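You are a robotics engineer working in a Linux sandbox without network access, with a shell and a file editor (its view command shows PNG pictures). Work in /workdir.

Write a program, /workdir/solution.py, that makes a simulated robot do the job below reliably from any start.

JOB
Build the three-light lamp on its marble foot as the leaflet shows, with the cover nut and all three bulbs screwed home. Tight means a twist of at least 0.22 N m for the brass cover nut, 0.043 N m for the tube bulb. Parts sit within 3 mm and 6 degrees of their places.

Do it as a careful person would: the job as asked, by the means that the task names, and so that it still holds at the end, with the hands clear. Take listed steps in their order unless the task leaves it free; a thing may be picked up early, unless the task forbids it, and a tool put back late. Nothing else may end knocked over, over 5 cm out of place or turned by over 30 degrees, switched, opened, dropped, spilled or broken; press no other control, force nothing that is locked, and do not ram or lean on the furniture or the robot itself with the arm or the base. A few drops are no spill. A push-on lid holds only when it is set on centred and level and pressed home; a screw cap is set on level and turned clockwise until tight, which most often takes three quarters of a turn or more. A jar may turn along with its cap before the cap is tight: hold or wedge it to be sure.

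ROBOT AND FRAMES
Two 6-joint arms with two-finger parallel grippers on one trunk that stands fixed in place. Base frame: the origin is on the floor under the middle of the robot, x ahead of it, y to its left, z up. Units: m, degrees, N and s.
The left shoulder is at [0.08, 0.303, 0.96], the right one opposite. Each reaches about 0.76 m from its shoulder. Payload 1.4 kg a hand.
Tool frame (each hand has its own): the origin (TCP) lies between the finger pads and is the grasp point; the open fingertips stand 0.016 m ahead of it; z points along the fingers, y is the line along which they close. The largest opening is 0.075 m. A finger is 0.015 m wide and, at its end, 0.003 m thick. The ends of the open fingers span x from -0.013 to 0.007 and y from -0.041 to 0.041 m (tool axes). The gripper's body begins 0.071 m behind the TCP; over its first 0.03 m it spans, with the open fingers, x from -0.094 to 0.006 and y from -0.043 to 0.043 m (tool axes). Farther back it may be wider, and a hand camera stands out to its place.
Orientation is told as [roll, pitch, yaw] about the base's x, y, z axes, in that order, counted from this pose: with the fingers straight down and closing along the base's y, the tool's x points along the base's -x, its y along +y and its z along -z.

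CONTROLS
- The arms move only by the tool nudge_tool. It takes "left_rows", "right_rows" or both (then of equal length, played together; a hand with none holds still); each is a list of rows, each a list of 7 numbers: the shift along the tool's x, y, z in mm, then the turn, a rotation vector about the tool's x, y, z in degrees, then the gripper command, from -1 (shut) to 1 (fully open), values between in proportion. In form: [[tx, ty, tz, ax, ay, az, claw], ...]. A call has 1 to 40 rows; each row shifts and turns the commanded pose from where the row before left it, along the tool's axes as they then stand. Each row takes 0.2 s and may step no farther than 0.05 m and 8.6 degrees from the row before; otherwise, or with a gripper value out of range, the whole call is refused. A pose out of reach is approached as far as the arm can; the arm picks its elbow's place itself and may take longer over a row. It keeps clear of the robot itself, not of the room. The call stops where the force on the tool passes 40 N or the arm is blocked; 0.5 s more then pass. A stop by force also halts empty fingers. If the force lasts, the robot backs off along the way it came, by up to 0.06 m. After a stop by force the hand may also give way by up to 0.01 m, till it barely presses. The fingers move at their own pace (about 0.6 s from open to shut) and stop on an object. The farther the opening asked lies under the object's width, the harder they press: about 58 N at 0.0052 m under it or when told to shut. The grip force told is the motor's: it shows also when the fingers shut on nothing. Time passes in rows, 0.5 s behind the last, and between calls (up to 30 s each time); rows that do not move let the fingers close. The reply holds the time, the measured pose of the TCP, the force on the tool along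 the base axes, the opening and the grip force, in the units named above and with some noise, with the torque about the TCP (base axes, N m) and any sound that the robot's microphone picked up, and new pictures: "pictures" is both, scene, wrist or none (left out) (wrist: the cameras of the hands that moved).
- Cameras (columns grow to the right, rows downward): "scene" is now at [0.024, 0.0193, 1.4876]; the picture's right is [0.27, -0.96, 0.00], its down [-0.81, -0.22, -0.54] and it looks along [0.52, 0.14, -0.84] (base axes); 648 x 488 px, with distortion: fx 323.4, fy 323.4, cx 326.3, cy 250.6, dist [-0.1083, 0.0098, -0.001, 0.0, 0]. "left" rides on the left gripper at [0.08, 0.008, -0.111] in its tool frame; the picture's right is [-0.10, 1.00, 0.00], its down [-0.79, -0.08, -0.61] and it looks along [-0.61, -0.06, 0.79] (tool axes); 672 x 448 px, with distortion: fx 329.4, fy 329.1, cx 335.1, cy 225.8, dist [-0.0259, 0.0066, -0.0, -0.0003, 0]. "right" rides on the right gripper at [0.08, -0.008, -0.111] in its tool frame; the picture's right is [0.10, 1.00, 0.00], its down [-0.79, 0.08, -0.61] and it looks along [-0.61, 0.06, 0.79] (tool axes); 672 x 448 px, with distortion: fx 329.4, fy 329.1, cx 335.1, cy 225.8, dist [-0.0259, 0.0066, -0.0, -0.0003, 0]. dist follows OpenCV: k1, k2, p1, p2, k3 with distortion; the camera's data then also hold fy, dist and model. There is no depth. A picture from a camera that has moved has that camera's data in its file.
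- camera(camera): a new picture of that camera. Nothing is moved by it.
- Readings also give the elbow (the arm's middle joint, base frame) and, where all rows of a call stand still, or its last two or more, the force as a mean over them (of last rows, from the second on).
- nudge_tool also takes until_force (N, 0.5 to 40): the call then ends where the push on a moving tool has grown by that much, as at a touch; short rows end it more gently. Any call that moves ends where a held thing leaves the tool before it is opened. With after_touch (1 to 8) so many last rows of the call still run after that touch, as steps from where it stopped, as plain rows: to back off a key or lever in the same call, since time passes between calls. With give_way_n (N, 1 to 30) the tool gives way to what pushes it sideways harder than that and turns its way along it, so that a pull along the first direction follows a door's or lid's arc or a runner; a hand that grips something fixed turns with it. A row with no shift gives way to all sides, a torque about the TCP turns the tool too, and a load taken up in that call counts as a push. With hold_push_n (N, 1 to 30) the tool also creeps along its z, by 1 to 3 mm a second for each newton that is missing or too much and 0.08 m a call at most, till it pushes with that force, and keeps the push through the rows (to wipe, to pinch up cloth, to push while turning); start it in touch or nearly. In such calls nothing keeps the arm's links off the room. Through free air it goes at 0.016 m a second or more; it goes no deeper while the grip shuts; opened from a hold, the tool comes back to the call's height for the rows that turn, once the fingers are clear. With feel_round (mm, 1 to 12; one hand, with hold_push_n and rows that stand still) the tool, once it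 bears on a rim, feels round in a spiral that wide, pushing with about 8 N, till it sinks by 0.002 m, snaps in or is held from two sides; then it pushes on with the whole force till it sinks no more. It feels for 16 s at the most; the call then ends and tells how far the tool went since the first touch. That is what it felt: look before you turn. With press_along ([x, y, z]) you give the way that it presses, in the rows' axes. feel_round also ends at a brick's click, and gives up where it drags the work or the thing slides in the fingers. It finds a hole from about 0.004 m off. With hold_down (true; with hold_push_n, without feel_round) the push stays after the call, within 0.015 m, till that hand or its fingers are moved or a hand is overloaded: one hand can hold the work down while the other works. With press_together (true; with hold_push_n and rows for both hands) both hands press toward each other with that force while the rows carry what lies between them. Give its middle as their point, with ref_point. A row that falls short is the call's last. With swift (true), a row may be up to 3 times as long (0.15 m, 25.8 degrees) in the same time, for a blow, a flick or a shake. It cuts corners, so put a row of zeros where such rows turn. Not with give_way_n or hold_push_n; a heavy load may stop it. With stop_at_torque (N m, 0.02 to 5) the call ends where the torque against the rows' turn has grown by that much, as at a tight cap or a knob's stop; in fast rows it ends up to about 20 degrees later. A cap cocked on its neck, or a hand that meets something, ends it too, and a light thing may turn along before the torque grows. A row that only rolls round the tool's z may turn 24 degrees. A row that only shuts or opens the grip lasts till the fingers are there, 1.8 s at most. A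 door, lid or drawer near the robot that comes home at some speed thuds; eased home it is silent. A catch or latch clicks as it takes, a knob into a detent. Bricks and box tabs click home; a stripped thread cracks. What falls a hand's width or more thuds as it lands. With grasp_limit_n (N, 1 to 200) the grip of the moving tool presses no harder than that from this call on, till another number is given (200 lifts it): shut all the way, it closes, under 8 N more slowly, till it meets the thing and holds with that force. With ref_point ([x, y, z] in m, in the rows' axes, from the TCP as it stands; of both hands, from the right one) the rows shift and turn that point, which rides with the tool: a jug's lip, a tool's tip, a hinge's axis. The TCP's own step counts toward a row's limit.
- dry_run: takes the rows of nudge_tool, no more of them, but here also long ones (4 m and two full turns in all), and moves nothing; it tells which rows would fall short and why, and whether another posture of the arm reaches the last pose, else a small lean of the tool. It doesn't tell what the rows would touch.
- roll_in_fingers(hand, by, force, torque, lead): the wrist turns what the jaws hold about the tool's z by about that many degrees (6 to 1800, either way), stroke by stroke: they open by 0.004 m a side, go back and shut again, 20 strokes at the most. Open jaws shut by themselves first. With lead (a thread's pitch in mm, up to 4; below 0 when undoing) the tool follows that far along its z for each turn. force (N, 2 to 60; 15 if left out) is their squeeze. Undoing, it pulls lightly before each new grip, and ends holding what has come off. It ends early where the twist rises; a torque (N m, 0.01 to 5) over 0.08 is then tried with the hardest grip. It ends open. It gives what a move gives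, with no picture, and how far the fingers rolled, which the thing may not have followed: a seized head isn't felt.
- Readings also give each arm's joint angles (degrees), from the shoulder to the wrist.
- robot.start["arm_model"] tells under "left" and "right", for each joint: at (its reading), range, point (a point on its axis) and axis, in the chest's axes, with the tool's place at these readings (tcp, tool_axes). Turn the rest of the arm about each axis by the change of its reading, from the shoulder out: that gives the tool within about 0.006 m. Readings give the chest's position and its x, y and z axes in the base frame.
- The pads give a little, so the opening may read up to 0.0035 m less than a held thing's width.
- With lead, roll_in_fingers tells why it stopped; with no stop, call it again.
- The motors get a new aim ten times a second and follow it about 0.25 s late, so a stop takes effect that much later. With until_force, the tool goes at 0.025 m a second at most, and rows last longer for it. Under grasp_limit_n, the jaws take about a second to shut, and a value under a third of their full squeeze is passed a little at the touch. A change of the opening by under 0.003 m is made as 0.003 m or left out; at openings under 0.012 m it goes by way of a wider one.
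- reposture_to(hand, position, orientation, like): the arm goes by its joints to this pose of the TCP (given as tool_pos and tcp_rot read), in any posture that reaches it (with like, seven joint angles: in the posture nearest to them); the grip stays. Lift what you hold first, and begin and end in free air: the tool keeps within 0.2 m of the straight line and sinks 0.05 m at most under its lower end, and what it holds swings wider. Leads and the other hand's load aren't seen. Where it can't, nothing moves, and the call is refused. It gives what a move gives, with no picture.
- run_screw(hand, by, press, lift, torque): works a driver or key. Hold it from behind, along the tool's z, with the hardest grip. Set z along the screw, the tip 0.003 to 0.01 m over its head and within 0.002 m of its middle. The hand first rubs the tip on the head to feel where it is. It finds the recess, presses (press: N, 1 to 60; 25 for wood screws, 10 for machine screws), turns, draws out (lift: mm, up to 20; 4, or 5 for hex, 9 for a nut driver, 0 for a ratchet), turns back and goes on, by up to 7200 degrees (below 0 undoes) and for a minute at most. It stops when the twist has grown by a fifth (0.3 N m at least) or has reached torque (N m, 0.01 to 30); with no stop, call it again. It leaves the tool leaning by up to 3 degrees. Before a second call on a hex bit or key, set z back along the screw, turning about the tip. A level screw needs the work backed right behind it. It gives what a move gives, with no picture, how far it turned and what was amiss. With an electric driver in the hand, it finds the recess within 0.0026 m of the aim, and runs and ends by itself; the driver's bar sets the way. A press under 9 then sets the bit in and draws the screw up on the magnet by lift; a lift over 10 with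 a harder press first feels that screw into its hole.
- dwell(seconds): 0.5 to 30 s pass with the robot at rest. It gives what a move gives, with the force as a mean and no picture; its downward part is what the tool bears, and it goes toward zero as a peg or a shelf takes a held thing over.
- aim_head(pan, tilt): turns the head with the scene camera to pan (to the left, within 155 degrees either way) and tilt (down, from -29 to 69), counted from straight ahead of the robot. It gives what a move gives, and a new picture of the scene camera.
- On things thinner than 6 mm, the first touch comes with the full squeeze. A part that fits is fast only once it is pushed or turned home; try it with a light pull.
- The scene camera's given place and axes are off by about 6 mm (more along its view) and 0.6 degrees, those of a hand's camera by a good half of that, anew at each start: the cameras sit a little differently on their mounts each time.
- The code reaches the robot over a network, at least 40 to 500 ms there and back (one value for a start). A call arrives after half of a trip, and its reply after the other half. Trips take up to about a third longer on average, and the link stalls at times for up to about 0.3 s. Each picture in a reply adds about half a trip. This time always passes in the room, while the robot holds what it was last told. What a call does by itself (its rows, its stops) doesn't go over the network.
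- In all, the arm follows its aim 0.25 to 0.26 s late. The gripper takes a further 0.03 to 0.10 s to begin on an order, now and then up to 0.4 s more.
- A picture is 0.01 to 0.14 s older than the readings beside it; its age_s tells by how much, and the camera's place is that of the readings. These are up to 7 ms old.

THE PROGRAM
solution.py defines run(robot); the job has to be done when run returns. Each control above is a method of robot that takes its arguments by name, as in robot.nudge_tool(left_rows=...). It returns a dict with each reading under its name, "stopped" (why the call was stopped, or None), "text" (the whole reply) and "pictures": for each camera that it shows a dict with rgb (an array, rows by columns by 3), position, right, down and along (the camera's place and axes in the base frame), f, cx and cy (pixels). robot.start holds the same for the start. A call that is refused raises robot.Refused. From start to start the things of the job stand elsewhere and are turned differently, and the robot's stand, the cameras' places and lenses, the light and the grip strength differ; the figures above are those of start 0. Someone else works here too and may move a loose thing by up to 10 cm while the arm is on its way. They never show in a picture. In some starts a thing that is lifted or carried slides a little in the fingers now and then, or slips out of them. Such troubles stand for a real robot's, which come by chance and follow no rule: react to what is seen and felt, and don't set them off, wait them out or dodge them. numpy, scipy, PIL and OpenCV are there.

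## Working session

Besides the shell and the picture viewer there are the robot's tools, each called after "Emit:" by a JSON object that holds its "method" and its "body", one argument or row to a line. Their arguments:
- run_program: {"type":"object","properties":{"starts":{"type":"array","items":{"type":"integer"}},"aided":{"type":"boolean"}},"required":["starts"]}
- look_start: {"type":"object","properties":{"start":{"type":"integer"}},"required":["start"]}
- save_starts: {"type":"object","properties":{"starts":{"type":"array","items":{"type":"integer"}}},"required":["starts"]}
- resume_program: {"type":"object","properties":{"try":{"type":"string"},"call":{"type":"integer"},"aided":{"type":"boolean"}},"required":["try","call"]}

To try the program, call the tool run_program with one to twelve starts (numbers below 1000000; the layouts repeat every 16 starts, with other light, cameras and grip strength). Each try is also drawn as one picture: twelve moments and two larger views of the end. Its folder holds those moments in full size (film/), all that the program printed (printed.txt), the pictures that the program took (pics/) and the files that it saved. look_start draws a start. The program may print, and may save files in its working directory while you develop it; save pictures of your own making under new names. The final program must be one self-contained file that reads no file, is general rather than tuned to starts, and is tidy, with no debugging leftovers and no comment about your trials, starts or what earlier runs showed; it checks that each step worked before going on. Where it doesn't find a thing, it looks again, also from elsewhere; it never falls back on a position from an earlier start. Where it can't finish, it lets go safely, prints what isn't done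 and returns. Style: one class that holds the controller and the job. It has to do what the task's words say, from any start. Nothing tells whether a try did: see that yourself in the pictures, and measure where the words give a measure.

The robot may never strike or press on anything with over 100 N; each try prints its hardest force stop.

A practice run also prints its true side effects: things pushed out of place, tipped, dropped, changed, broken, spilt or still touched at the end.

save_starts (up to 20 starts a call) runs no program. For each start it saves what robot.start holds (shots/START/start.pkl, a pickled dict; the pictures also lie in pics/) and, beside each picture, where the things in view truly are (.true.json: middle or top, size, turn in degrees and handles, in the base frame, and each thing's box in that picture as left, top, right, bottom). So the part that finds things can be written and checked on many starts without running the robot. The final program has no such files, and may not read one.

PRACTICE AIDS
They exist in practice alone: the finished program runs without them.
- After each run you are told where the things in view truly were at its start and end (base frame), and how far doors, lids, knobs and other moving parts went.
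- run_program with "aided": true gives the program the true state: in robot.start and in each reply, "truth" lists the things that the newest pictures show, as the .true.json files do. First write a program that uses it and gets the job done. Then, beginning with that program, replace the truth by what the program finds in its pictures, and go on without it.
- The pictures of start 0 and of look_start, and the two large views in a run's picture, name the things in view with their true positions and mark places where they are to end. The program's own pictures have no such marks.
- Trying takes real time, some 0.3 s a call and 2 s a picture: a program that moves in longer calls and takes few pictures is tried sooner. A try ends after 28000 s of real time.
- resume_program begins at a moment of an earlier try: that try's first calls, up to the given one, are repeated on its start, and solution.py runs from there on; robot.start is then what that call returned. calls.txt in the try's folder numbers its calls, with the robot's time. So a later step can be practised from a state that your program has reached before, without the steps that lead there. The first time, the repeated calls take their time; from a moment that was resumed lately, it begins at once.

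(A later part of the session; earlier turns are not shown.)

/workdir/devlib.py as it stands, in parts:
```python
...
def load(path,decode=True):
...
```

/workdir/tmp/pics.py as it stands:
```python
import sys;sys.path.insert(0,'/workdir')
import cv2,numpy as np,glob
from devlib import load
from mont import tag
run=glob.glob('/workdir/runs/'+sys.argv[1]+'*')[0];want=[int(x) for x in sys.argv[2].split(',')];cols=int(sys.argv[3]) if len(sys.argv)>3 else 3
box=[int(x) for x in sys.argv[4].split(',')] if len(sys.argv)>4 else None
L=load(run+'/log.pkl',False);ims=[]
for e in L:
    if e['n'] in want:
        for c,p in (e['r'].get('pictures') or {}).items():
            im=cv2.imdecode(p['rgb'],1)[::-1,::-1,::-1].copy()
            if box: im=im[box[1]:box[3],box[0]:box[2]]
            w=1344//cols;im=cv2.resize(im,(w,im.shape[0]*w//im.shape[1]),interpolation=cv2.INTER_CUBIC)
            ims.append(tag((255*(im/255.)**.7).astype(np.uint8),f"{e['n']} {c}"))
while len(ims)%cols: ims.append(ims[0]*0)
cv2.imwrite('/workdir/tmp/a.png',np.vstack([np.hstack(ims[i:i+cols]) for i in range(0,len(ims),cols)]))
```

```bash
cd /workdir && cat devlib.py && python - <<'E'
import pickle,sys
sys.path.insert(0,'/workdir')
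from devlib import load
L=load('runs/028_start1') if True else None
print(type(L),len(L))
for i,e in enumerate(L):
    if 45<=i<=51:
        r=e[-1] if isinstance(e,(list,tuple)) else e
        try:
            print(i,{k:(v if k not in('pictures',) else list(v)) for k,v in r.items() if k in('stopped','left_gripper_width','left_grasp_force','left_tool_pos','clock','heard','name')})
        except Exception as x: print(x,type(e))
E
```

```text
import numpy as np, cv2, pickle, time
from scipy.spatial.transform import Rotation as Rot
R0=np.diag([-1.,1,-1])
def rpy2R(r): return Rot.from_euler('xyz',r,degrees=True).as_matrix()@R0
def R2rpy(R): return Rot.from_matrix(R@R0).as_euler('xyz',degrees=True)
class Rec:
    """wraps robot, logs all calls"""
    def __init__(s,robot,name='log.pkl'):
        s._r=robot; s.start=robot.start; s.Refused=robot.Refused; s._f=open(name,'wb'); s._n=0; s._put('start',{},robot.start)
    def _put(s,name,kw,r):
        r2=dict(r)
        if 'pictures' in r2 and r2['pictures']:
            r2['pictures']={c:{k:(v if k!='rgb' else cv2.imencode('.png',v)[1]) for k,v in p.items()} for c,p in r['pictures'].items()}
        pickle.dump(dict(n=s._n,name=name,kw=kw,r=r2,wall=time.time()),s._f); s._f.flush()
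    def __getattr__(s,name):
        f=getattr(s._r,name)
        def g(**kw):
            r=f(**kw); s._n+=1; s._put(name,kw,r); return r
        return g
def load(path,decode=True):
    out=[]
    with open(path,'rb') as f:
        while True:
            try: e=pickle.load(f)
            except Exception: break
            if decode and isinstance(e,dict) and 'r' in e:
                for p in (e['r'].get('pictures') or {}).values(): p['rgb']=cv2.imdecode(p['rgb'],1)
            out.append(e)
    return out
class Dev:
    def __init__(s,robot):
        s.robot=Rec(robot); s.last=robot.start; s.claw={'left':1,'right':1}
        s.cmd={h:s.pose(h) for h in ('left','right')}; s.out=open('dev.txt','w')
    def say(s,*a): print(*a,file=s.out,flush=True)
    def pose(s,h): return np.array(s.last[h+'_tool_pos']),rpy2R(s.last[h+'_tcp_rot'])
    def rows(s,h,p,R,frm,step=0.03,astep=7):
        p0,Ra=frm
        rv=Rot.from_matrix(Ra.T@R).as_rotvec()
        n=int(max(1,np.ceil(np.linalg.norm(p-p0)/step),np.ceil(np.degrees(np.linalg.norm(rv))/astep)))
        rows=[];Rc=Ra
        for i in range(n):
            rows.append([float(v) for v in (*(Rc.T@(p-p0)/n*1000),*np.degrees(rv/n),s.claw[h])])
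            Rc=Rc@Rot.from_rotvec(rv/n).as_matrix()
        return rows
    def move(s,h,p,rpy,frm='meas',**kw):
        p=np.array(p,float);R=rpy2R(rpy) if np.size(rpy)==3 else rpy
        rows=s.rows(h,p,R,s.pose(h) if frm=='meas' else s.cmd[h])
        s.last=s.robot.nudge_tool(**{h+'_rows':rows},**kw); s.cmd[h]=(p,R)
        q,Q=s.pose(h)
        s.say(s.robot._n,h,'t',s.last['clock'],'want',np.round(p,4),np.round(R2rpy(R),1),'err mm',np.round((q-p)*1000,1),'rot',np.round(np.degrees(Rot.from_matrix(Q@R.T).as_rotvec()),1),'F',s.last[h+'_force'],s.last['stopped'])
        return s.last
    def raw(s,h,rows,**kw):
        p0,Ra=s.pose(h)
        s.last=s.robot.nudge_tool(**{h+'_rows':rows},**kw)
        q,Q=s.pose(h)
        s.say(s.robot._n,h,'t',s.last['clock'],'raw',np.round(np.sum(rows,0)[:6],2),'moved',np.round(Ra.T@(q-p0)*1000,1),np.round(np.degrees(Rot.from_matrix(Ra.T@Q).as_rotvec()),1),'pos',q,'F',s.last[h+'_force'],'w',s.last[h+'_gripper_width'],s.last[h+'_grasp_force'],s.last['stopped'])
        return s.lastTraceback (most recent call last):
  File "<stdin>", line 4, in <module>
  File "/workdir/devlib.py", line 22, in load
    with open(path,'rb') as f:
         ~~~~^^^^^^^^^^^
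IsADirectoryError: [Errno 21] Is a directory: 'runs/028_start1'
```

```bash
cd /workdir && cat src/a_head.py
```

```text
"""Builds the three-light lamp on its marble foot with two soft arms and their cameras.

Lengths are in metres and angles in radians, unless a table or a name says mm or degrees.
Poses are 4 x 4 matrices in the base frame.
"""
from collections import Counter
from contextlib import suppress
from itertools import takewhile
from types import SimpleNamespace as Record

import cv2
import numpy as np
from scipy import linalg, ndimage, sparse
from scipy.spatial import cKDTree
from scipy.spatial.transform import Rotation

MM, DEG = 1e-3, np.pi / 180
HANDS = ("left", "right")
SIDE = {"left": 1.0, "right": -1.0}
OTHER = {"left": "right", "right": "left"}
UP = np.array([0.0, 0.0, 1.0])


# ---------------------------------------------------------------- poses

def pose(at=(0, 0, 0), turn=(0, 0, 0)):
    """Pose(s) from a position and a rotation vector."""
    at, turn = np.broadcast_arrays(np.asarray(at, float), np.asarray(turn, float))
    T = np.zeros(at.shape[:-1] + (4, 4))
    T[..., :3, :3] = Rotation.from_rotvec(turn.reshape(-1, 3).copy()).as_matrix().reshape(at.shape + (3,))
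    T[..., :3, 3], T[..., 3, 3] = at, 1
    return T


def upright(x, y, z, yaw=0.0):
    return pose((x, y, z), (0, 0, yaw))


def inv(T):
    return np.linalg.inv(T)


def carry(T, points):
    """The points of a frame as seen from outside it."""
    return points @ np.swapaxes(T[..., :3, :3], -1, -2) + (T[..., None, :3, 3] if T.ndim > 2 else T[:3, 3])


def shifted(T, by):
    T = T.copy()
    T[..., :3, 3] += by
    return T


def turned(T, turn, about):
    """T after a turn, given in the base's axes, about a point."""
    return pose(about, turn) @ pose(-np.asarray(about)) @ T


def turn_between(A, B):
    """Rotation vector, in the base's axes, that takes A to B."""
    return Rotation.from_matrix(B[:3, :3] @ A[:3, :3].T).as_rotvec()


def yaw_of(T):
    return np.arctan2(T[1, 0], T[0, 0])


def lean_of(T):
    return np.arccos(np.clip(T[2, 2], -1, 1))


def wrap(angle, period=2 * np.pi):
    return (angle + period / 2) % period - period / 2


def norm(v):
    return np.linalg.norm(v, axis=-1)


def unit(v):
    return v / np.maximum(norm(v), 1e-12)[..., None]


def skew(v):
    return np.cross(np.eye(3), v[..., None, :])


FINGERS_DOWN = pose(turn=(0, np.pi, 0))


def tool_pose(at, heading, tilt):
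    """Tool pose(s) that close level and point `tilt` from straight down towards `heading`."""
    return (pose(at, np.multiply.outer(heading, UP)) @ pose(turn=np.multiply.outer(tilt, (0, -1, 0)))
            @ FINGERS_DOWN)


# ---------------------------------------------------------------- the arms

JOINT_RANGE = np.array([[-148, 173], [-88, 118], [18, 175], [-88, 88], [2, 178], [-118, 118]]) * DEG
JOINT_SAG = np.array([0, 0.05, 0.03, 0.35, 0.6, 0.6]) * DEG      # per N m
JOINT_PLAY = np.array([0.12, 0.06, 0.05, 0.08, 0.08, 0.1]) * DEG
MOUNT_DOUBT = np.r_[np.array([1.5, 0.6, 0.6, 3, 2, 2]) * DEG, [3 * MM] * 3, [0.35 * DEG] * 3, 0.3]
CHEST = np.array([0, 0, 0.96])


def shoulder(hand):
    return CHEST + (0.06, 0.3 * SIDE[hand], 0)


def forward(hand, q):
    """Tool pose(s), joint points and joint axes at the joint angles q."""
    s = SIDE[hand]
    points = shoulder(hand) + np.array([[0, 0, 0], [0.02, 0, 0], [0.02, 0, 0.264], [-0.04, 0, 0.509],
                                        [-0.04, 0, 0.583], [-0.04, 0, 0.583]])
    axes = np.array([[0, 0, -s], [0, 1, 0], [0, 1, 0], [0, 1, 0], [-s, 0, 0], [0, 1, 0]], float)
    links = pose(points, axes * q[..., None]) @ pose(-points)
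    for j in range(1, 6):
        links[..., j, :, :] = links[..., j - 1, :, :] @ links[..., j, :, :]
    tool = links[..., 5, :, :] @ pose(shoulder(hand) + (0.004, -0.1663 * s, 0.583), (s * np.pi / 2, 0, 0))
    return tool, carry(links, points[:, None])[..., 0, :], (links[..., :3, :3] @ axes[..., None])[..., 0]


def inverse(hand, T, offsets=0.0):
    """Joint angles (elbow up) for tool pose(s), and how far they keep from the joints' ends."""
    s, x, z = SIDE[hand], T[..., :3, 0], T[..., :3, 2]
    wrist = T[..., :3, 3] - 0.1663 * z - 0.044 * x - shoulder(hand)
    out = unit(wrist * (1, 1, 0))
    pitch = np.arctan2((z * out).sum(-1), z[..., 2])
    pitch = np.where(pitch < -np.pi / 2, pitch + 2 * np.pi, pitch)
    r = norm(wrist[..., :2]) - 0.02 - 0.074 * np.sin(pitch)
    h = wrist[..., 2] - 0.074 * np.cos(pitch)
    upper, fore = 0.264, np.hypot(0.06, 0.245)
    cos = (r * r + h * h - upper ** 2 - fore ** 2) / (2 * upper * fore)
    bend = np.arccos(np.clip(cos, -1, 1))
    q2 = np.arctan2(r, h) - np.arctan2(fore * np.sin(bend), upper + fore * np.cos(bend))
    q3 = bend + np.arctan2(0.06, 0.245)
    x0 = out * np.cos(pitch)[..., None] - UP * np.sin(pitch)[..., None]
    q = np.stack([-s * np.arctan2(out[..., 1], out[..., 0]), q2, q3, pitch - q2 - q3,
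                  np.arccos(np.clip(-s * (z * np.cross(UP, out)).sum(-1), -1, 1)),
                  -s * np.arctan2((np.cross(x0, x) * z).sum(-1), (x0 * x).sum(-1))], -1)
    room = np.minimum(q - offsets - JOINT_RANGE[:, 0], JOINT_RANGE[:, 1] - q + offsets).min(-1)
    return q, room - np.maximum(np.abs(cos) - 1, 0)


def joint_sag(hand, q):
    """How far each joint gives under the arm's own weight."""
    T, P, A = forward(hand, q)
    centres = np.array([P[0], (P[1] + P[2]) / 2, (P[2] + P[3]) / 2, (P[3] + P[4]) / 2,
                        P[4] + 0.02 * T[:3, 2], P[4] + 0.08 * T[:3, 2] + 0.01 * T[:3, 0]])
    weights = np.array([0, 12.2, 8.3, 4.5, 3.4, 7.4])
    return JOINT_SAG * [np.cross(weights[j:] @ (centres[j:] - P[j]), -UP) @ A[j] for j in range(6)]


def joint_error(hand, q, errors):
    """True minus read joint angles. errors: six joint offsets, the camera's seat (six), extra sag."""
    return errors[:6] + (1 + errors[12]) * joint_sag(hand, q)


def corrected(hand, q, errors, play=0.0):
    """The move that takes the hand from where it is read to where it truly is."""
    return forward(hand, q + joint_error(hand, q, errors) + play)[0] @ inv(forward(hand, q)[0])


# ---------------------------------------------------------------- cameras

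def camera_pose(picture):
    u, _, vt = np.linalg.svd(np.array([picture["right"], picture["down"], picture["along"]], float).T)
    T = pose(picture["position"])
    T[:3, :3] = u @ vt
    return T


def seated(camera, tool, seat):
    """A camera's pose after the error of its seat, which is given in the tool's axes."""
    axes = tool[:3, :3]
    return shifted(turned(camera, axes @ seat[3:6], camera[:3, 3]), axes @ seat[:3])


def project(view, points):
    """Pixels and depths of points."""
    local = (points - view.T[:3, 3]) @ view.T[:3, :3]
    xy = local[..., :2] / np.maximum(local[..., 2:], 1e-3)
    x, y, r2 = xy[..., 0], xy[..., 1], np.minimum((xy ** 2).sum(-1), 4.0)
    k1, k2, p1, p2, k3 = view.dist
    gain = 1 + r2 * (k1 + r2 * (k2 + r2 * k3))
    bent = np.stack([x * gain + 2 * p1 * x * y + p2 * (r2 + 2 * x * x),
                     y * gain + 2 * p2 * x * y + p1 * (r2 + 2 * y * y)], -1)
    return bent * view.K.diagonal()[:2] + view.K[:2, 2], local[..., 2]


def unproject(view, pixels):
    """Ideal image coordinates (x / z, y / z) of pixels."""
    return cv2.undistortPointsIter(np.float64(pixels).reshape(-1, 1, 2), view.K, view.dist, None, None,
                                   (3, 20, 1e-8)).reshape(-1, 2)


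def pixel_rates(T, focal, points):
    """How the pixels of points change as the points move: 2 x 3 for each."""
    axes = np.swapaxes(T[..., :3, :3], -1, -2)
    local = (axes @ (points - T[..., :3, 3])[..., None])[..., 0]
    depth = np.maximum(local[:, 2:], 0.02)
    return (axes[..., :2, :] - (local[:, :2] / depth)[..., None] * axes[..., 2:, :]) * (focal / depth)[..., None]


def feature_tracks(views):
    """Features that several views share: view index, point index and ideal image coordinates."""
    sift = cv2.SIFT_create(1500, contrastThreshold=0.015, enable_precise_upscale=True)
    spots, marks = [], []
    for view in views:
        grey = (255 * (cv2.cvtColor(view.rgb, cv2.COLOR_RGB2GRAY) / 255) ** 0.7).astype(np.uint8)
        keys, mark = sift.detectAndCompute(grey, cv2.erode(view.open, np.ones((25, 25), np.uint8)))
        spots.append(unproject(view, [key.pt for key in keys]))
        marks.append(np.sqrt(mark / mark.sum(1, keepdims=True)))
    first = np.cumsum([0] + [len(s) for s in spots])
    links = []
    for a in range(len(views)):
        for b in range(a):
            alike = marks[a] @ marks[b].T
            best = np.argpartition(-alike, 1, axis=1)[:, :2]
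            gap = 1 - np.take_along_axis(alike, best, 1)
            i = np.flatnonzero((gap[:, 0] < 0.6 * gap[:, 1]) & (alike.argmax(0)[best[:, 0]] == np.arange(len(best))))
            if len(i) >= 16:
                fits = cv2.findEssentialMat(spots[a][i], spots[b][best[i, 0]], np.eye(3),
                                            cv2.USAC_ACCURATE, 0.999, 0.0025)[1]
                if fits is not None and fits.sum() >= 14:
                    i = i[fits.ravel() > 0]
                    links.append(np.c_[first[a] + i, first[b] + best[i, 0]])
    links = np.vstack(links)
    graph = sparse.coo_matrix((np.ones(len(links)), links.T), shape=(first[-1],) * 2)
    track = sparse.csgraph.connected_components(graph, directed=False)[1]
    owner = np.repeat(np.arange(len(views)), np.diff(first))
    count = np.bincount(track)
    good = ((count >= 3) & (np.bincount(np.unique(np.c_[track, owner], axis=0)[:, 0]) == count))[track]
    return owner[good], np.unique(track[good], return_inverse=True)[1], np.vstack(spots)[good]


def bundle_adjust(views):
    """Finds each arm's errors from what its camera saw, and sets the views' poses.

    Returns the errors by hand, their doubt, and the points in the room that were found on the way."""
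    owner, point, seen = feature_tracks(views)
    count, size = point.max() + 1, len(MOUNT_DOUBT)
    doubt = np.concatenate([MOUNT_DOUBT] * 2 + [JOINT_PLAY] * len(views))
    values = np.zeros(len(doubt))

    def cameras():
        rates = np.zeros((len(views), 6, len(values)))
        for i, view in enumerate(views):
            own = slice(2 * size + 6 * i, 2 * size + 6 * i + 6)
            k = HANDS.index(view.hand) * size
            errors = values[k:k + size]
            move = corrected(view.hand, view.q, errors, values[own])
            view.tool = move @ view.read
            view.T = seated(move @ view.given, view.tool, errors[6:12])
            _, P, A = forward(view.hand, view.q + errors[:6])
            joints = np.c_[np.cross(A, view.T[:3, 3] - P), A].T
            rates[i, :, own] = rates[i, :, k:k + 6] = joints
            rates[i, :, k + 6:k + 12] = np.kron(np.eye(2), view.tool[:3, :3])
            rates[i, :, k + 12] = joints @ joint_sag(view.hand, view.q)
        return np.array([v.T for v in views])[owner], rates.reshape(-1, len(values))

    def summed(index, terms, length):
        total = np.zeros((length,) + terms.shape[1:])
        np.add.at(total, index, terms)
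        return total

    T, _ = cameras()
    rays = unit((T[:, :3, :3] @ np.c_[seen, np.ones(len(seen))][..., None])[..., 0])
    guess = np.zeros((count, 3))
    guess[point] = T[:, :3, 3] + 0.5 * rays
    across = np.eye(3) - rays[:, :, None] * rays[:, None, :]
    X = np.linalg.solve(summed(point, across, count) + 1e-4 * np.eye(3),
                        summed(point, across @ T[:, :3, 3:], count) + 1e-4 * guess[..., None])[..., 0]
    behind = point[((X[point] - T[:, :3, 3]) * rays).sum(1) < 0.08]
    X[behind] = guess[behind]
    rows, columns = np.broadcast_arrays(6 * owner[:, None, None] + np.arange(6)[:, None],
                                        3 * point[:, None, None] + np.arange(3))
    for step in range(24):
        T, rates = cameras()
        arm = X[point] - T[:, :3, 3]
        local = (arm[:, None] @ T[:, :3, :3])[:, 0]
        miss = 330 * (local[:, :2] / np.maximum(local[:, 2:], 0.02) - seen)
        root = np.sqrt((local[:, 2] > 0.03) / (1 + (norm(miss) / max(0.6, 40 * 0.7 ** step)) ** 2)) / 0.4
        by_point = pixel_rates(T, 330, X[point]) * root[:, None, None]
        by_view = np.concatenate([-by_point, by_point @ skew(arm)], 2)
        Jp, Jv, r = by_point.transpose(0, 2, 1), by_view.transpose(0, 2, 1), (miss * root[:, None])[..., None]
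        spread = np.linalg.inv(summed(point, Jp @ by_point, count) + 3 * np.eye(3))
        V = sparse.bsr_matrix((spread, np.arange(count), np.arange(count + 1))).tocsr()
        W = sparse.csr_matrix(((Jv @ by_point).ravel(), (rows.ravel(), columns.ravel())),
                              shape=(6 * len(views), 3 * count))
        S = (sparse.block_diag(list(summed(owner, Jv @ by_view, len(views)))) - W @ V @ W.T).toarray()
        pull = summed(point, Jp @ r, count).ravel()
        slope = summed(owner, Jv @ r, len(views)).ravel() - W @ (V @ pull)
        H = rates.T @ S @ rates + np.diag(doubt ** -2.0)
        change = -np.linalg.solve(H, rates.T @ slope + values / doubt ** 2)
        values += change
        X -= (V @ (pull + W.T @ (rates @ change))).reshape(-1, 3)
    cameras()
    sure = (np.bincount(point, norm(miss) > 1) == 0) & (np.trace(spread, axis1=1, axis2=2) < (4 * MM) ** 2)
    left = np.sqrt(np.linalg.inv(H).diagonal())
    return ({hand: values[k * size:(k + 1) * size] for k, hand in enumerate(HANDS)},
            {hand: left[k * size:(k + 1) * size] for k, hand in enumerate(HANDS)}, X[sure])
```

```bash
cd /workdir && cat src/b2_fit.py src/b3_find.py
```

```text
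# ---------------------------------------------------------------- fitting shapes to pictures

def prepare(view):
    """Adds to a view its tones (light and two colour differences) and a map of its edges' directions."""
    r, g, b = np.moveaxis(np.sqrt((view.rgb.astype(np.float32) + 6) / 261), -1, 0)
    view.tones = np.dstack([cv2.GaussianBlur((r + 2 * g + b) / 4, (0, 0), 0.6),
                            cv2.GaussianBlur(np.dstack([r - g, 0.6 * (b - g)]), (0, 0), 0.9)])
    gx, gy = (cv2.Scharr(view.tones, cv2.CV_32F, *d, scale=1 / 32) for d in ((1, 0), (0, 1)))
    xx, xy, yy = (gx * gx).sum(-1), (gx * gy).sum(-1), (gy * gy).sum(-1)
    view.grain = max(float(np.sqrt(np.percentile(xx + yy, 30))), 0.002)
    view.ridges = np.dstack([xx - yy, 2 * xy]) / (xx + yy + (3 * view.grain) ** 2)[..., None]
    view.soft_ridges = cv2.GaussianBlur(view.ridges, (0, 0), 0.9)
    return view


def painted(view, things):
    """Which pixels the things, given as (shape, pose), cover."""
    mask = np.zeros(view.rgb.shape[:2], np.uint8)
    for shape, T in things:
        pixels, depth = project(view, carry(T, shape.facets.reshape(-1, 3)))
        for facet in np.int32(pixels.reshape(-1, 4, 2)[depth.reshape(-1, 4).min(1) > 0.01]):
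            cv2.fillConvexPoly(mask, facet, 1)
    return mask


def sample(image, pixels):
    flat = np.float32(pixels).reshape(-1, pixels.shape[-2], 2)
    found = [cv2.remap(image, flat[k:k + 30000], None, cv2.INTER_LINEAR) for k in range(0, len(flat), 30000)]
    return np.concatenate(found).reshape(pixels.shape[:-1] + image.shape[2:])


def in_picture(view, pixels, depth):
    size = np.array(view.rgb.shape[1::-1])
    return (depth > 0.03) & (np.abs(pixels - size / 2) < size / 2 - 4).all(-1)


def hidden(eye, points, things):
    """Which points lie behind one of the things, given as (shape, pose)."""
    covered = np.zeros(len(points), bool)
    for shape, T in things:
        local = carry(inv(T), np.vstack([eye, points]))
        rays, middle = local[1:] - local[0], shape.middle - local[0]
        near = np.flatnonzero(~covered & (norm(np.cross(unit(rays), middle)) < shape.radius))
        if len(near):
            facets = shape.facets - local[0]
            offset = (facets.mean(1) * shape.normals).sum(1)
            facets, planes = facets[offset < -1e-6], (shape.normals / np.minimum(offset, -1e-6)[:, None])[offset < -1e-6]
            walls = np.cross(facets, np.roll(facets, -1, 1))
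            hit = np.float32(rays[near] - 1.5 * MM * unit(rays[near])) @ np.float32(planes.T) > 1
            for k in range(4):
                hit &= np.float32(rays[near]) @ np.float32(walls[:, k].T) <= 0
            covered[near] = hit.any(1)
    return covered


def outline(view, shape, T, others=(), most=300):
    """Spots on the shape's edges that show in the view, and the pixels of edge that each stands for."""
    eye = carry(inv(T), view.T[:3, 3])
    facing = (shape.sides @ (eye - shape.spots)[..., None])[..., 0] > 0
    spots = np.flatnonzero((facing[:, 0] != facing[:, 1]) | (shape.crease & facing[:, 0]))
    points = carry(T, shape.spots[spots])
    pixels, depth = project(view, points)
    run = project(view, points + shape.along[spots] @ T[:3, :3].T * shape.lengths[spots, None])[0] - pixels
    keep = np.flatnonzero(in_picture(view, pixels, depth) & (norm(run) > 0.2))
    stride = max(1.0, len(keep) / (2 * most))
    keep = keep[np.arange(0, len(keep) - 0.5, stride).astype(int)]
    keep = keep[~hidden(view.T[:3, 3], points[keep], [*view.hands, *others, (shape, T)])]
    return Record(spots=spots[keep], points=shape.spots[spots[keep]], weights=stride * norm(run[keep]),
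                  normals=unit(run[keep]) @ [[0, 1], [-1, 0]])


def agreement(ridges, line, pixels):
    """How well an outline at these pixels lies on a picture's edges: the sum over its length, each pixel up to 1."""
    x, y = line.normals.T
    found = sample(ridges, pixels)
    return found.reshape(found.shape[:-2] + (-1,)) @ np.float32(np.c_[x * x - y * y, 2 * x * y] * line.weights[:, None]).ravel()


def freedom(about, shifts=(), turns=()):
    """The ways a thing may have moved, one a row: shifts, and turns about a point, each of its likely size."""
    return np.array([np.r_[s, 0, 0, 0] for s in shifts] + [np.r_[np.cross(about, t), t] for t in turns])


def screwed(twist):
    motion = np.zeros((4, 4))
    motion[:3, :3], motion[:3, 3] = skew(twist[3:]), twist[:3]
    return linalg.expm(motion)


def edge_misses(view, line, T, reach):
    """How far along its normal each spot of an outline finds an edge, and how clearly."""
    steps = np.arange(-np.ceil(2 * reach) - 1, np.ceil(2 * reach) + 1.1, 0.5)
    pixels = project(view, carry(T, line.points))[0][:, None] + steps[:, None] * line.normals[:, None]
    across = line.normals[:, None] @ [[0, 1], [-1, 0]]
    tones = sum(sample(view.tones, pixels + k * across) for k in (-1, 0, 1)) / 3
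    slope = norm(tones[:, 2:] - tones[:, :-2])
    peak = (slope[:, 1:-1] >= slope[:, :-2]) & (slope[:, 1:-1] > slope[:, 2:])
    merit = peak * np.sqrt(slope[:, 1:-1]) * np.exp(-0.5 * (steps[2:-2] / reach) ** 2)
    best, rows = merit.argmax(1) + 1, np.arange(len(merit))
    a, b, c = (slope[rows, best + k] for k in (-1, 0, 1))
    misses = steps[best + 1] + np.clip(0.25 * (a - c) / np.minimum(a - 2 * b + c, -1e-9), -0.5, 0.5)
    return misses, peak.any(1) * b * b / (b * b + (4 * view.grain) ** 2)


def fit(views, shape, T, free, others=(), start=None, reach=2.5):
    """Moves a shape from T, in the ways that are free, till it lies on the edges in the views.

    Returns its pose, the freedom that is left, the share of its outline found and that outline's length."""
    amounts = np.zeros(len(free)) if start is None else np.array(start, float)
    for step in range(9):
        now = screwed(amounts @ free) @ T
        if step % 3 == 0:
            lines = [(view, line) for view in views if len((line := outline(view, shape, now, others)).points)]
        H, pull, width = np.eye(len(free)), -amounts, max(1.0, reach * 0.8 ** step)
        for view, line in lines:
            points = carry(now, line.points)
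            rates = (line.normals[:, None] @ pixel_rates(view.T, view.K[0, 0], points))[:, 0]
            rates = np.c_[rates, np.cross(points, rates)] @ free.T
            misses, clear = edge_misses(view, line, now, width)
            weights = 0.5 * line.weights * clear / (1 + (1.6 * misses / width) ** 2) ** 2
            H, pull = H + rates.T @ (weights[:, None] * rates), pull + rates.T @ (weights * misses)
        amounts = amounts + np.linalg.solve(H, pull)
    now, length = screwed(amounts @ free) @ T, sum(line.weights.sum() for _, line in lines)
    found = sum(agreement(view.ridges, line, project(view, carry(now, line.points))[0]) for view, line in lines)
    return Record(T=now, free=np.linalg.solve(np.linalg.cholesky(H), free), amounts=amounts,
                  share=float(found / max(length, 1)), length=length)


def search(views, shape, T, free, others=(), span=2.5, tries=3):
    """Like fit, but first scans the three freedoms that show most, out to `span` times their likely size."""
    lines = [(view, line) for view in views if len((line := outline(view, shape, T, others, 50)).points)]
    if not lines:
        return Record(T=T, free=free, amounts=np.zeros(len(free)), share=0.0, length=0.0)
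    rates = []
    for view, line in lines:
        points = carry(T, line.points)
        rates.append(pixel_rates(view.T, view.K[0, 0], points) @ (free[:, :3].T - skew(points) @ free[:, 3:].T))
    across = np.vstack([(line.normals[:, None] @ rate)[:, 0] for (_, line), rate in zip(lines, rates)])
    _, sizes, ways = np.linalg.svd(across / np.sqrt(len(across)))
    steps = [int(min(span * size / 1.2, most)) for size, most in zip(sizes, (16, 12, 4))]
    grid = np.stack(np.meshgrid(*[np.arange(-n, n + 1) * span / max(n, 1) for n in steps], indexing="ij"), -1)
    amounts = grid @ ways[:len(steps)]
    merit = sum(agreement(view.soft_ridges, line, np.float32(project(view, carry(T, line.points))[0])
                          + np.tensordot(np.float32(amounts), np.float32(rate), (-1, -1)))
                for (view, line), rate in zip(lines, rates))
    merit = merit / sum(line.weights.sum() for _, line in lines) - 0.008 * (grid ** 2).sum(-1)
    peaks = np.argwhere((merit == ndimage.maximum_filter(merit, 3)) & (merit >= min(0.6 * merit.max() - 0.03, merit.max())))
    peaks = sorted(map(tuple, peaks), key=lambda peak: -merit[peak])[:tries]
    return max((fit(views, shape, T, free, others, amounts[peak]) for peak in peaks),
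               key=lambda found: found.share - 0.006 * found.amounts @ found.amounts)


# ---------------------------------------------------------------- finding things on the table

TABLE = 0.74
CELL = 5 * MM
MAP = np.stack(np.meshgrid(np.arange(0.12, 0.76, CELL), np.arange(-0.58, 0.92, CELL), indexing="ij"), -1)
COUNTS = {"foot": 1, "block": 1, "column": 1, "hub": 1, "nut": 1, "arm": 3, "cup": 3, "sleeve": 3, "shade": 3,
          "bulb": 3}
SYMMETRY = {"hub": 120 * DEG, "arm": 360 * DEG, "block": 180 * DEG}
LYING = pose((0, 0, 0), (0, np.pi / 2, 0))


def grounded(kind, T):
    """T at the height at which the thing rests on the table, or an upright bulb in a hole of the block."""
    raised = 4 * MM * (kind == "bulb" and T[2, 2] > 0.9)
    return shifted(T, (TABLE + raised - carry(T, SHAPES[kind].corners)[:, 2].min()) * UP)


def resting(kind, attitude):
    """The pose of a thing that rests in this attitude with its middle over the origin."""
    return grounded(kind, shifted(attitude, -carry(attitude, SHAPES[kind].middle)))


def usual_rests(kind):
    return [resting(kind, LYING if kind == "bulb" else np.eye(4))]


def all_rests(kind):
    """Also the attitudes in which a thing may lie after a fall: those that keep its weight lowest."""
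    if kind in ("bulb", "foot", "block"):
        return usual_rests(kind)
    shape = SHAPES[kind]
    pitch, spin = np.meshgrid(np.arange(30, 181, 2), np.arange(0, 360, 6) if kind == "arm" else [0], indexing="ij")
    attitudes = pose(turn=np.multiply.outer(pitch * DEG, (0, 1, 0))) @ pose(turn=np.multiply.outer(spin * DEG, UP))
    height = -(attitudes[..., 2, :3] @ (shape.corners - shape.centre).T).min(-1)
    low = np.argwhere(height == ndimage.minimum_filter(height, (21, 9), mode=("nearest", "wrap")))
    return usual_rests(kind) + [resting(kind, attitudes[i, j]) for i, j in low
                                if i > 0 and (pitch[i, j] < 180 or kind != "arm")]


def hues(view):
    r, g, b = np.moveaxis(np.log(cv2.GaussianBlur(view.rgb, (0, 0), 1.2).astype(np.float32) + 10), -1, 0)
    return np.dstack([r - g, b - g, g])


def table_hue(views):
    """The commonest colour where the table must be."""
    cells = MAP[36:80:2, 76:220:2].reshape(-1, 2)
    found = []
    for view in views:
        pixels, depth = project(view, np.c_[cells, np.full(len(cells), TABLE)])
        found.append(sample(hues(view), pixels)[in_picture(view, pixels, depth) & (sample(view.open, pixels) > 0)])
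    found = np.vstack(found)
    counts, us, vs = np.histogram2d(found[:, 0], found[:, 1], np.arange(-0.4, 0.4, 0.01))
    i, j = np.unravel_index(ndimage.gaussian_filter(counts, 1).argmax(), counts.shape)
    return np.median(found[norm(found[:, :2] - (us[i] + 0.005, vs[j] + 0.005)) < 0.03], 0)


def paint_odds(view, bare):
    """For each pixel, how well it suits each paint. `bare` is the table's colour in this camera."""
    u, v, light = np.moveaxis(hues(view) - np.float32(bare), -1, 0)

    def over(value, soft):
        return np.clip(0.5 + value / (2 * soft), 0, 1)

    pale = over(u - 0.032, 0.012) * over(0.2 - u, 0.03)
    return np.dstack([over(-v - 0.9 * u - 0.1 - 0.1 * over(0.3 - light, 0.2), 0.06) * over(u - 0.03, 0.02),
                      over(u + v - 0.25, 0.1) * over(u - 0.2, 0.06),
                      over(v - u - 0.35, 0.12),
                      pale * over(v + 0.25, 0.05) * over(light + 0.55, 0.25),
                      np.maximum(pale * over(v - 0.01, 0.02) * over(-0.15 - light, 0.2), over(-1.6 - light, 0.25)),
                      over(u - 0.1, 0.02) * over(0.2 - u, 0.03) * over(v + 0.15, 0.05) * over(light + 0.1, 0.3),
                      over(0.034 - abs(u), 0.012) * over(0.09 - abs(v), 0.03) * over(light + 1.8, 0.2)])


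def votes(views, bare, layers):
    """For each cell over the table, layer by layer, the mean of what the views show there."""
    points = np.float32(np.concatenate(np.broadcast_arrays(MAP[None], np.array(layers)[:, None, None, None]), -1)[..., :3])
    total, weight = np.zeros(points.shape[:3] + (7,), np.float32), np.zeros(points.shape[:3], np.float32)
    for view in views:
        pixels, depth = project(view, points[0])
        near = (norm(points[0] - view.T[:3, 3]) < 0.6) & (depth > 0) & (np.abs(pixels - (336, 224)) < 480).all(-1)
        if near.any():
            pixels, depth = project(view, points[:, near])
            share = in_picture(view, pixels, depth) * sample(view.open, pixels) / norm(points[:, near] - view.T[:3, 3]) ** 3
            odds = paint_odds(view, bare[view.hand])
            total[:, near] += np.concatenate([sample(odds[..., :4].copy(), pixels), sample(odds[..., 4:].copy(), pixels)],
                                             -1) * share[..., None]
            weight[:, near] += share
    return total / (weight[..., None] + 2)


def bare_table(views, bare):
    """The cells of the map in which the table's top shows."""
    labels = ndimage.label(ndimage.binary_opening(votes(views, bare, [TABLE])[0, ..., BARE] > 0.4))[0]
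    return labels == 1 + np.bincount(labels[labels > 0], minlength=2)[1:].argmax()


def distance_to(cells):
    return ndimage.distance_transform_edt(~cells) * CELL


def work_region(top):
    """The open part of the table with all that stands in it or at its rim."""
    filled = ndimage.binary_fill_holes(distance_to(top) <= 0.025)
    return distance_to(distance_to(~filled) > 0.07) < 0.095


def hull_of(cells):
    hull = np.zeros(MAP.shape[:2], np.uint8)
    return cv2.fillConvexPoly(hull, cv2.convexHull(np.int32(cells[:, ::-1])), 1) > 0


def footprint(shape, T):
    """The cells of the map that a thing covers."""
    cells = np.zeros(MAP.shape[:2], np.uint8)
    for facet in np.int32(np.round((carry(T, shape.facets)[..., 1::-1] - MAP[0, 0, ::-1]) / CELL)):
        cv2.fillConvexPoly(cells, facet, 1)
    return cells > 0


def colour_guesses(volume, region, kind, rest, most):
    """The poses at which a thing best suits the colours seen, and stands out from what is round it."""
    shape = SHAPES[kind]
    shown = shape.areas * (shape.paints != STEEL) * (shape.normals[:, 2] > 0.5 if kind == "block" else 1)
    picks = np.searchsorted(np.cumsum(shown), (np.arange(40) + 0.5) / 40 * shown.sum())
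    a, b = (np.arange(40) * np.array([[0.618], [0.414]]) + 0.5) % 1
    probes = (np.array([a * b, (1 - a) * b, (1 - a) * (1 - b), a * (1 - b)]).T[:, None] @ shape.facets[picks])[:, 0]
    shell = probes + 11 * MM * shape.normals[picks]
    if kind == "block":
        shell = probes * (1, 1, 0) / np.abs(probes[:, :2] / (0.09, 0.032)).max(1)[:, None] + probes * UP
    outside = cKDTree(shape.spots).query(shell)[0] > 8 * MM
    turn = SYMMETRY.get(kind, 0) * (kind != "hub") if abs(rest[2, 2]) > 0.99 else 2 * np.pi
    poses = pose(turn=np.outer(np.arange(0, max(turn, 1e-6), 10 * DEG), UP)) @ rest

    def mean(points, paints):
        cells = np.round((points - (0, 0, TABLE + CELL / 2)) / CELL).astype(int)
        found = [volume[paint, min(max(k, 0), volume.shape[1] - 1), 24 + i:, 24 + j:][:MAP.shape[0], :MAP.shape[1]]
                 for (i, j, k), paint in zip(cells, paints) if k >= -1]
        return sum(found) / len(found)

    merits = np.array([mean(carry(T, probes - 2 * MM * shape.normals[picks]), shape.paints[picks])
                       - mean(carry(T, shell[outside]), shape.paints[picks][outside]) for T in poses])
    merit = merits.max(0) * region
    peaks = np.argwhere((merit == ndimage.maximum_filter(merit, 5)) & (merit > 0.06))
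    peaks = sorted(map(tuple, peaks), key=lambda peak: -merit[peak])[:most]
    return [(shifted(poses[merits[:, i, j].argmax()], (*MAP[i, j], 0)), merit[i, j]) for i, j in peaks]


def best_views(views, shape, T, count, others=()):
    middle = carry(T, shape.middle)
    near = sorted([view for view in views if in_picture(view, *project(view, middle))],
                  key=lambda view: norm(view.T[:3, 3] - middle))[:2 * count + 1]
    return sorted(near, key=lambda view: -outline(view, shape, T, others, 40).weights.sum())[:count]


def is_round(kind, T):
    """Whether a thing looks the same however it is turned about the vertical."""
    return kind not in SYMMETRY and abs(T[2, 2]) > 0.98


def locate(views, kind, T, shift, others=(), lift=1.5 * MM, any_yaw=False):
    """Fits a thing that rests near T."""
    shape = SHAPES[kind]
    middle = carry(T, 35 * MM * UP if kind == "bulb" else shape.middle)
    free = freedom(middle, np.diag([shift, shift, lift]), [] if is_round(kind, T) else [(8 if any_yaw else 5) * DEG * UP])
    yaws = {"hub": np.arange(0, 120, 24), "bulb": [0, 180]}.get(kind, [0]) if any_yaw and not is_round(kind, T) else [0]
    return max((search(views, shape, turned(T, yaw * DEG * UP, middle), free, others, tries=1 + 2 * (len(yaws) < 3))
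                for yaw in yaws), key=lambda found: found.share)


def find_things(views, bare, region, wanted, known, rests):
    """Finds up to the wanted number of each kind in a region of the map, away from the known (shape, pose) pairs."""
    volume = np.moveaxis(votes(views, bare, TABLE + CELL * (np.arange(16) + 0.5)), -1, 0)
    taken = []
    for shape, T in known:
        cells, heights = footprint(shape, T), carry(T, shape.corners)[:, 2] - TABLE
        if heights.min() < 0.01:
            volume[:, :int(heights.max() / CELL) + 1, cells] = 0
            taken += [cells] * (shape is not SHAPES["block"])
    region = region & ~np.any([np.zeros_like(region), *taken], 0)
    volume = np.pad(volume, ((0, 0), (0, 0), (24, 24), (24, 24)))
    guesses = []
    for kind, count in wanted.items():
        starts = [start for rest in rests(kind) for start in colour_guesses(volume, region, kind, rest, 2 * count + 4)]
        if kind == "bulb":
            starts += [(grounded(kind, T @ pose((x * MM, 0, 0))), 0.5)
                       for shape, T in known if shape is SHAPES["block"] for x in HOLES]
        for T, colour in starts:
            found = locate(best_views(views, SHAPES[kind], T, 3, known), kind, T, 3 * MM, known, any_yaw=True)
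            guesses.append(Record(kind=kind, T=found.T, share=found.share, colour=colour,
                                  merit=(found.share + 0.3 * min(colour, 0.5)) * min(1, found.length / 150)))
    things = []
    for guess in sorted(guesses, key=lambda g: -g.merit):
        if guess.merit > 0.55 and sum(t.kind == guess.kind for t in things) < wanted[guess.kind]:
            cells = footprint(SHAPES[guess.kind], guess.T)
            if guess.kind == "block" or all((cells & c).sum() <= 0.25 * min(cells.sum(), c.sum()) for c in taken):
                things.append(guess)
                taken += [cells] * (guess.kind != "block")
    return things, guesses


def levelling(things):
    """The move that takes the plane on which the things stand to the table's height."""
    feet = np.array([t.T[:3, 3] for t in things if t.kind != "bulb"]) - (0.4, 0.2, TABLE)
    rates, weights = np.c_[np.ones(len(feet)), feet[:, :2]], np.ones(len(feet))
    for _ in range(5):
        plane = np.linalg.solve(rates.T @ (weights[:, None] * rates) + np.diag([0.01, 0.005, 0.005]),
                                rates.T @ (weights * feet[:, 2]))
        weights = 1 / (1 + ((rates @ plane - feet[:, 2]) / MM) ** 2)
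    return turned(pose((0, 0, -plane[0])), (-plane[2], plane[1], 0), (0.4, 0.2, TABLE))


def clutter(free, top):
    """Points on all that may stand where the table's top doesn't show: the farther in, the higher it may be."""
    cells = np.argwhere(top)
    depth = np.minimum(distance_to(free), distance_to(~hull_of(np.vstack([cells, cells + (80, 12)]))) - 2 * CELL)
    height = np.clip(3 * depth + 40 * depth ** 2, 0, 0.3) * (depth > 0)
    levels = np.arange(CELL, 0.3, CELL)
    solid = height[..., None] >= levels
    i, j, k = np.nonzero(solid & ~ndimage.binary_erosion(np.pad(solid, ((0, 0), (0, 0), (0, 1))), border_value=1)[..., :-1])
    return thinned(np.c_[MAP[i, j], TABLE + levels[k]], 8 * MM)
```

```bash
cd /workdir && python - <<'E'
import pickle,sys
sys.path.insert(0,'/workdir')
from devlib import load
L=load('runs/028_start1/log.pkl',False)
for e in L:
    if 651<=e['n']<=657:
        r=e['r']
        print(e['n'],e['name'],{k:v for k,v in r.items() if k in('stopped','left_gripper_width','left_grasp_force','left_tool_pos','left_tcp_rot','clock','heard')}, [k for k in r if not k.startswith(('left_','right_'))])
        if e['n']==654: print(e['kw'])
E
python tmp/pics.py 028 653,679,681,683 2
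```

```text
651 nudge_tool {'stopped': None, 'clock': 1663.8, 'left_tool_pos': [0.4158, 0.3025, 0.8048], 'left_tcp_rot': [0.0, -27.5, 0.9], 'left_gripper_width': 0.075, 'left_grasp_force': 0.0} ['stopped', 'text', 'clock', "left joints allow a turn about the tool's z of", 'chest position', 'chest axes', 'head pan, tilt', 'pictures']
652 nudge_tool {'stopped': None, 'clock': 1665.5, 'left_tool_pos': [0.4176, 0.3026, 0.8056], 'left_tcp_rot': [-0.1, -27.7, 0.9], 'left_gripper_width': 0.0641, 'left_grasp_force': 16.8} ['stopped', 'text', 'clock', "left joints allow a turn about the tool's z of", 'chest position', 'chest axes', 'head pan, tilt', 'pictures']
653 nudge_tool {'stopped': None, 'clock': 1667.7, 'left_tool_pos': [0.416, 0.303, 0.8671], 'left_tcp_rot': [-0.1, -27.2, 1.0], 'left_gripper_width': 0.0641, 'left_grasp_force': 15.5} ['stopped', 'text', 'clock', "left joints allow a turn about the tool's z of", 'chest position', 'chest axes', 'head pan, tilt', 'pictures']
654 nudge_tool {'stopped': 'stopped in row 6 (left hand): the held thing left the tool; the commanded pose is now the measured one', 'clock': 1671.0, 'left_tool_pos': [0.4479, 0.1898, 1.0045], 'left_tcp_rot': [-1.2, -42.5, -20.8], 'left_gripper_width': 0.0477, 'left_grasp_force': 0.1, 'heard': 'thud'} ['stopped', 'text', 'clock', "left joints allow a turn about the tool's z of", 'chest position', 'chest axes', 'head pan, tilt', 'heard', 'stopped in row 6 (left hand)', 'pictures']
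{'left_rows': [[-12.3189, -11.442, -8.686, 1.3762, -1.5523, 1.9602, -1.0], [-17.0306, -16.3592, -12.5883, 1.968, -2.174, 2.7416, -1.0], [-22.6875, -22.7168, -17.7998, 2.7405, -2.9497, 3.7031, -1.0], [-25.0263, -25.8905, -20.5584, 3.1505, -3.2995, 4.1014, -1.0], [-22.4075, -23.4766, -18.6956, 2.8941, -2.9636, 3.6301, -1.0], [-16.6627, -17.3971, -13.7792, 2.173, -2.1928, 2.6443, -1.0], [-11.9759, -12.4377, -9.8074, 1.5695, -1.5704, 1.8686, -1.0], [-9.774, -17.4588, -1.5434, 2.3024, 0.7793, 2.4549, -1.0], [-13.878, -26.4395, -2.6814, 3.418, 1.1436, 3.6956, -1.0], [-17.1681, -35.7231, -4.0426, 4.5059, 1.4874, 4.9657, -1.0], [-16.0011, -36.136, -4.0737, 4.456, 1.4543, 5.0162, -1.0], [-11.4897, -27.3119, -2.7341, 3.3152, 1.0751, 3.7998, -1.0], [-7.473, -18.3257, -1.5829, 2.2026, 0.7124, 2.5564, -1.0], [2.919, -17.9925, 13.7214, 1.0612, 2.7612, 1.2729, -1.0], [4.9464, -29.3661, 21.0364, 1.3816, 4.4021, 2.3253, -1.0], [2.6386, -18.7253, 12.8905, 0.6637, 2.7489, 1.6333, -1.0], [0.0, 0.0, 0.0, 0.0, 0.0, 0.0, -1.0]], 'pictures': 'none'}
655 nudge_tool {'stopped': None, 'clock': 1674.4, 'left_tool_pos': [0.3328, -0.0316, 1.0482], 'left_tcp_rot': [-1.3, -28.8, -60.6], 'left_gripper_width': 0.0, 'left_grasp_force': 0.1} ['stopped', 'text', 'clock', "left joints allow a turn about the tool's z of", 'chest position', 'chest axes', 'head pan, tilt', 'pictures']
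656 nudge_tool {'stopped': None, 'clock': 1675.5, 'left_tool_pos': [0.3329, -0.0314, 1.0483], 'left_tcp_rot': [-1.3, -28.7, -60.6], 'left_gripper_width': 0.02, 'left_grasp_force': 0.0} ['stopped', 'text', 'clock', "left joints allow a turn about the tool's z of", 'chest position', 'chest axes', 'head pan, tilt', 'pictures']
657 nudge_tool {'stopped': None, 'clock': 1677.3, 'left_tool_pos': [0.319, -0.0037, 1.1002], 'left_tcp_rot': [-1.1, -28.0, -60.6], 'left_gripper_width': 0.02, 'left_grasp_force': 0.0} ['stopped', 'text', 'clock', "left joints allow a turn about the tool's z of", 'chest position', 'chest axes', 'head pan, tilt', 'pictures']
```

```bash
cd /workdir && cat tmp/d1.py && cat dv.py | head -60 && free -m && python - <<'E'
import pickle,sys
sys.path.insert(0,'/workdir')
from devlib import load
L=load('runs/028_start1/log.pkl',False)
for e in L:
    if e['n'] in (685,): print(e['r']['left_tool_pos'])
E
```

```text
import sys;sys.path.insert(0,'/workdir')
from dv import *
def topview(b,sc=3):
    im=np.zeros(MAP.shape[:2]+(3,),np.uint8);im[b.region]=(90,40,40);im[b.free]=(70,110,70)
    c=np.round((b.clutter[:,:2]-MAP[0,0])/CELL).astype(int)
    for (i,j),z in sorted(zip(map(tuple,c),b.clutter[:,2]),key=lambda a:a[1]): im[i,j]=(0,int((z-TABLE)*800),200)
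    im=cv2.resize(im,None,fx=sc,fy=sc,interpolation=0)
    col=dict(foot=(230,230,230),column=(0,0,220),hub=(0,160,220),arm=(20,20,20),nut=(0,220,220),cup=(0,110,170),sleeve=(200,255,255),shade=(220,80,0),bulb=(255,200,255),block=(120,160,200))
    for p in sorted(b.parts,key=lambda p:p.kind!='block'):
        cv2.fillConvexPoly(im,cv2.convexHull(np.int32(((carry(p.T,SHAPES[p.kind].corners)[:,:2]-MAP[0,0])/CELL+.5)*sc)[:,::-1]),col[p.kind])
    return im[::-1,::-1]
if __name__=='__main__':
  ims=[];cr=[]
  for s in map(int,sys.argv[1:]):
    b,V,X=surveyed(s);t=time.time();b.map_table(V)
    print(s,'t',round(time.time()-t,1),b.missing(),'level',turn_between(np.eye(4),b.level)/DEG,len(b.clutter),' '.join(f"{p.kind[:3]}{p.share:.2f}/{z:.1f}" for p in b.parts if abs(z:=(p.T[2,3]-grounded(p.kind,p.T)[2,3])*1000)>2.5 or p.share<.58))
    b.robot=None;b.reply={k:v for k,v in b.reply.items() if k!='pictures'};pickle.dump(b.__dict__,open(SURV[s]+'/state.pkl','wb'))
    ims.append(tag(topview(b),s))
    for g in b.parts:
        if g.kind in('bulb','block'): v=best_views(V,SHAPES[g.kind],g.T,1,b.shapes(g))[0];cr.append(draw(v,[(SHAPES[g.kind],g.T)],225,f'{s} {g.share:.2f}',b.shapes(g)))
"""offline helpers"""
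import sys,pickle,time,glob
for f in sorted(glob.glob('/workdir/src/[ab]*.py')): exec(compile(open(f).read(),f,'exec'))
from devlib import load,rpy2R
from mont import montage,tag
np.set_printoptions(precision=2,suppress=True,linewidth=170)
def merged(run):
    L={};last={}
    for e in load('/workdir/'+run+'/log.pkl'):
        last={**last,'pictures':{},**e['r']};L[e['n']]=last
    return L
def readpose(r,h):
    T=pose(r[h+'_tool_pos']);T[:3,:3]=rpy2R(r[h+'_tcp_rot']);return T
def qof(r,h): return np.radians(np.array(r[h+'_joint angles'])[[0,1,3,4,5,6]])
def toolof(r,h,E): return corrected(h,qof(r,h),E[h])@readpose(r,h)
def cal(r,c,E):
    p=r['pictures'][c];v=Record(hand=c if c!='scene' else None,rgb=p['rgb'],given=camera_pose(p),K=np.array([[p['f'],0,p['cx']],[0,p['fy'],p['cy']],[0,0,1.]]),dist=np.array(p['dist'],float))
    v.T=v.given
    if v.hand:
        v.q=qof(r,c);v.read=readpose(r,c);m=corrected(c,v.q,E[c]);v.tool=m@v.read;v.T=seated(m@v.given,v.tool,E[c][6:12])
    v.hands=[s for h in HANDS for s in hand_shapes(toolof(r,h,E),r[h+'_gripper_width'])]
    return prepare(v)
def draw(v,things,size=400,t='',others=(),pad=1.25,about=None):
    """crop round the first thing with outlines"""
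    sh,T=things[0][:2];px=project(v,carry(T,sh.corners))[0] if about is None else project(v,about)[0]
    lo,hi=np.maximum(px.min(0),0),np.minimum(px.max(0),v.rgb.shape[1::-1]);c=(lo+hi)/2;w=max((hi-lo).max()*pad,30);s=size/w*(-1 if v.hand else 1)
    A=np.c_[np.eye(2)*s,size/2-s*c];im=cv2.warpAffine(v.rgb[:,:,::-1].copy(),A,(size,size),flags=cv2.INTER_CUBIC);im=(255*(im/255.)**.65).astype(np.uint8)
    for k,(sh,T) in enumerate(things):
        l=outline(v,sh,T,[x for j,x in enumerate(things) if j!=k]+list(others))
        if len(l.points):
            for p in project(v,carry(T,l.points))[0]@A[:,:2].T+A[:,2]: cv2.circle(im,(int(p[0]*16),int(p[1]*16)),16,[(0,255,0),(255,0,255),(0,255,255),(255,255,0)][k%4],-1,cv2.LINE_AA,4)
    return tag(im,t)
KIND={'foot':'foot','column':'column','hub':'hub','lamp arm':'arm','nut':'nut','cup':'cup','sleeve':'sleeve','shade':'shade','bulb':'bulb'}
def truths(tr):
    out=[]
    for t in tr:
        k=[v for n,v in KIND.items() if n in t['name']]
        if not k: continue
        k=k[0];T=upright(*t['centre'][:2],t['foot_top_z'][0],t['yaw']*DEG)
        if k=='arm': T=T@pose((.035,0,0))
        if k=='hub': T=T@upright(0,0,0,30*DEG)
        out.append((k,T,t))
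    return out
exec(compile(''.join(open(f).read() for f in sorted(glob.glob('/workdir/src/[c-y]*.py'))),'cls','exec'))
class Replay:
    class Refused(Exception): pass
    def __init__(s,run): s.L=load('/workdir/'+run+'/log.pkl');s.start=s.L[0]['r'];s._n=0
    def __getattr__(s,name):
        def g(**kw):
            s._n+=1;return s.L[s._n]['r']
        return g
def shot_truth(s):
    import json;out={}
    for f in glob.glob(f'/workdir/shots/{s}/pics/*.true.json'):
        J=json.load(open(f));J=J if isinstance(J,list) else J[[k for k in J if isinstance(J[k],list)][0]]
        for t in J: out[(t['name'],tuple(t['centre']))]=t
    return truths(list(out.values()))
SURV={0:'runs/009_start0',**{s:f'runs/010_start{s}' for s in (2,6,7,11,14)},**{s:f'runs/012_start{s}' for s in (1,3,4,5,8,9,10,12,13,15)}}
def surveyed(s,run=None):
    import os
               total        used        free      shared  buff/cache   available
Mem:            3984         330        3512          13         365        3654
Swap:              0           0           0
[0.4654, 0.2138, 0.806]
```

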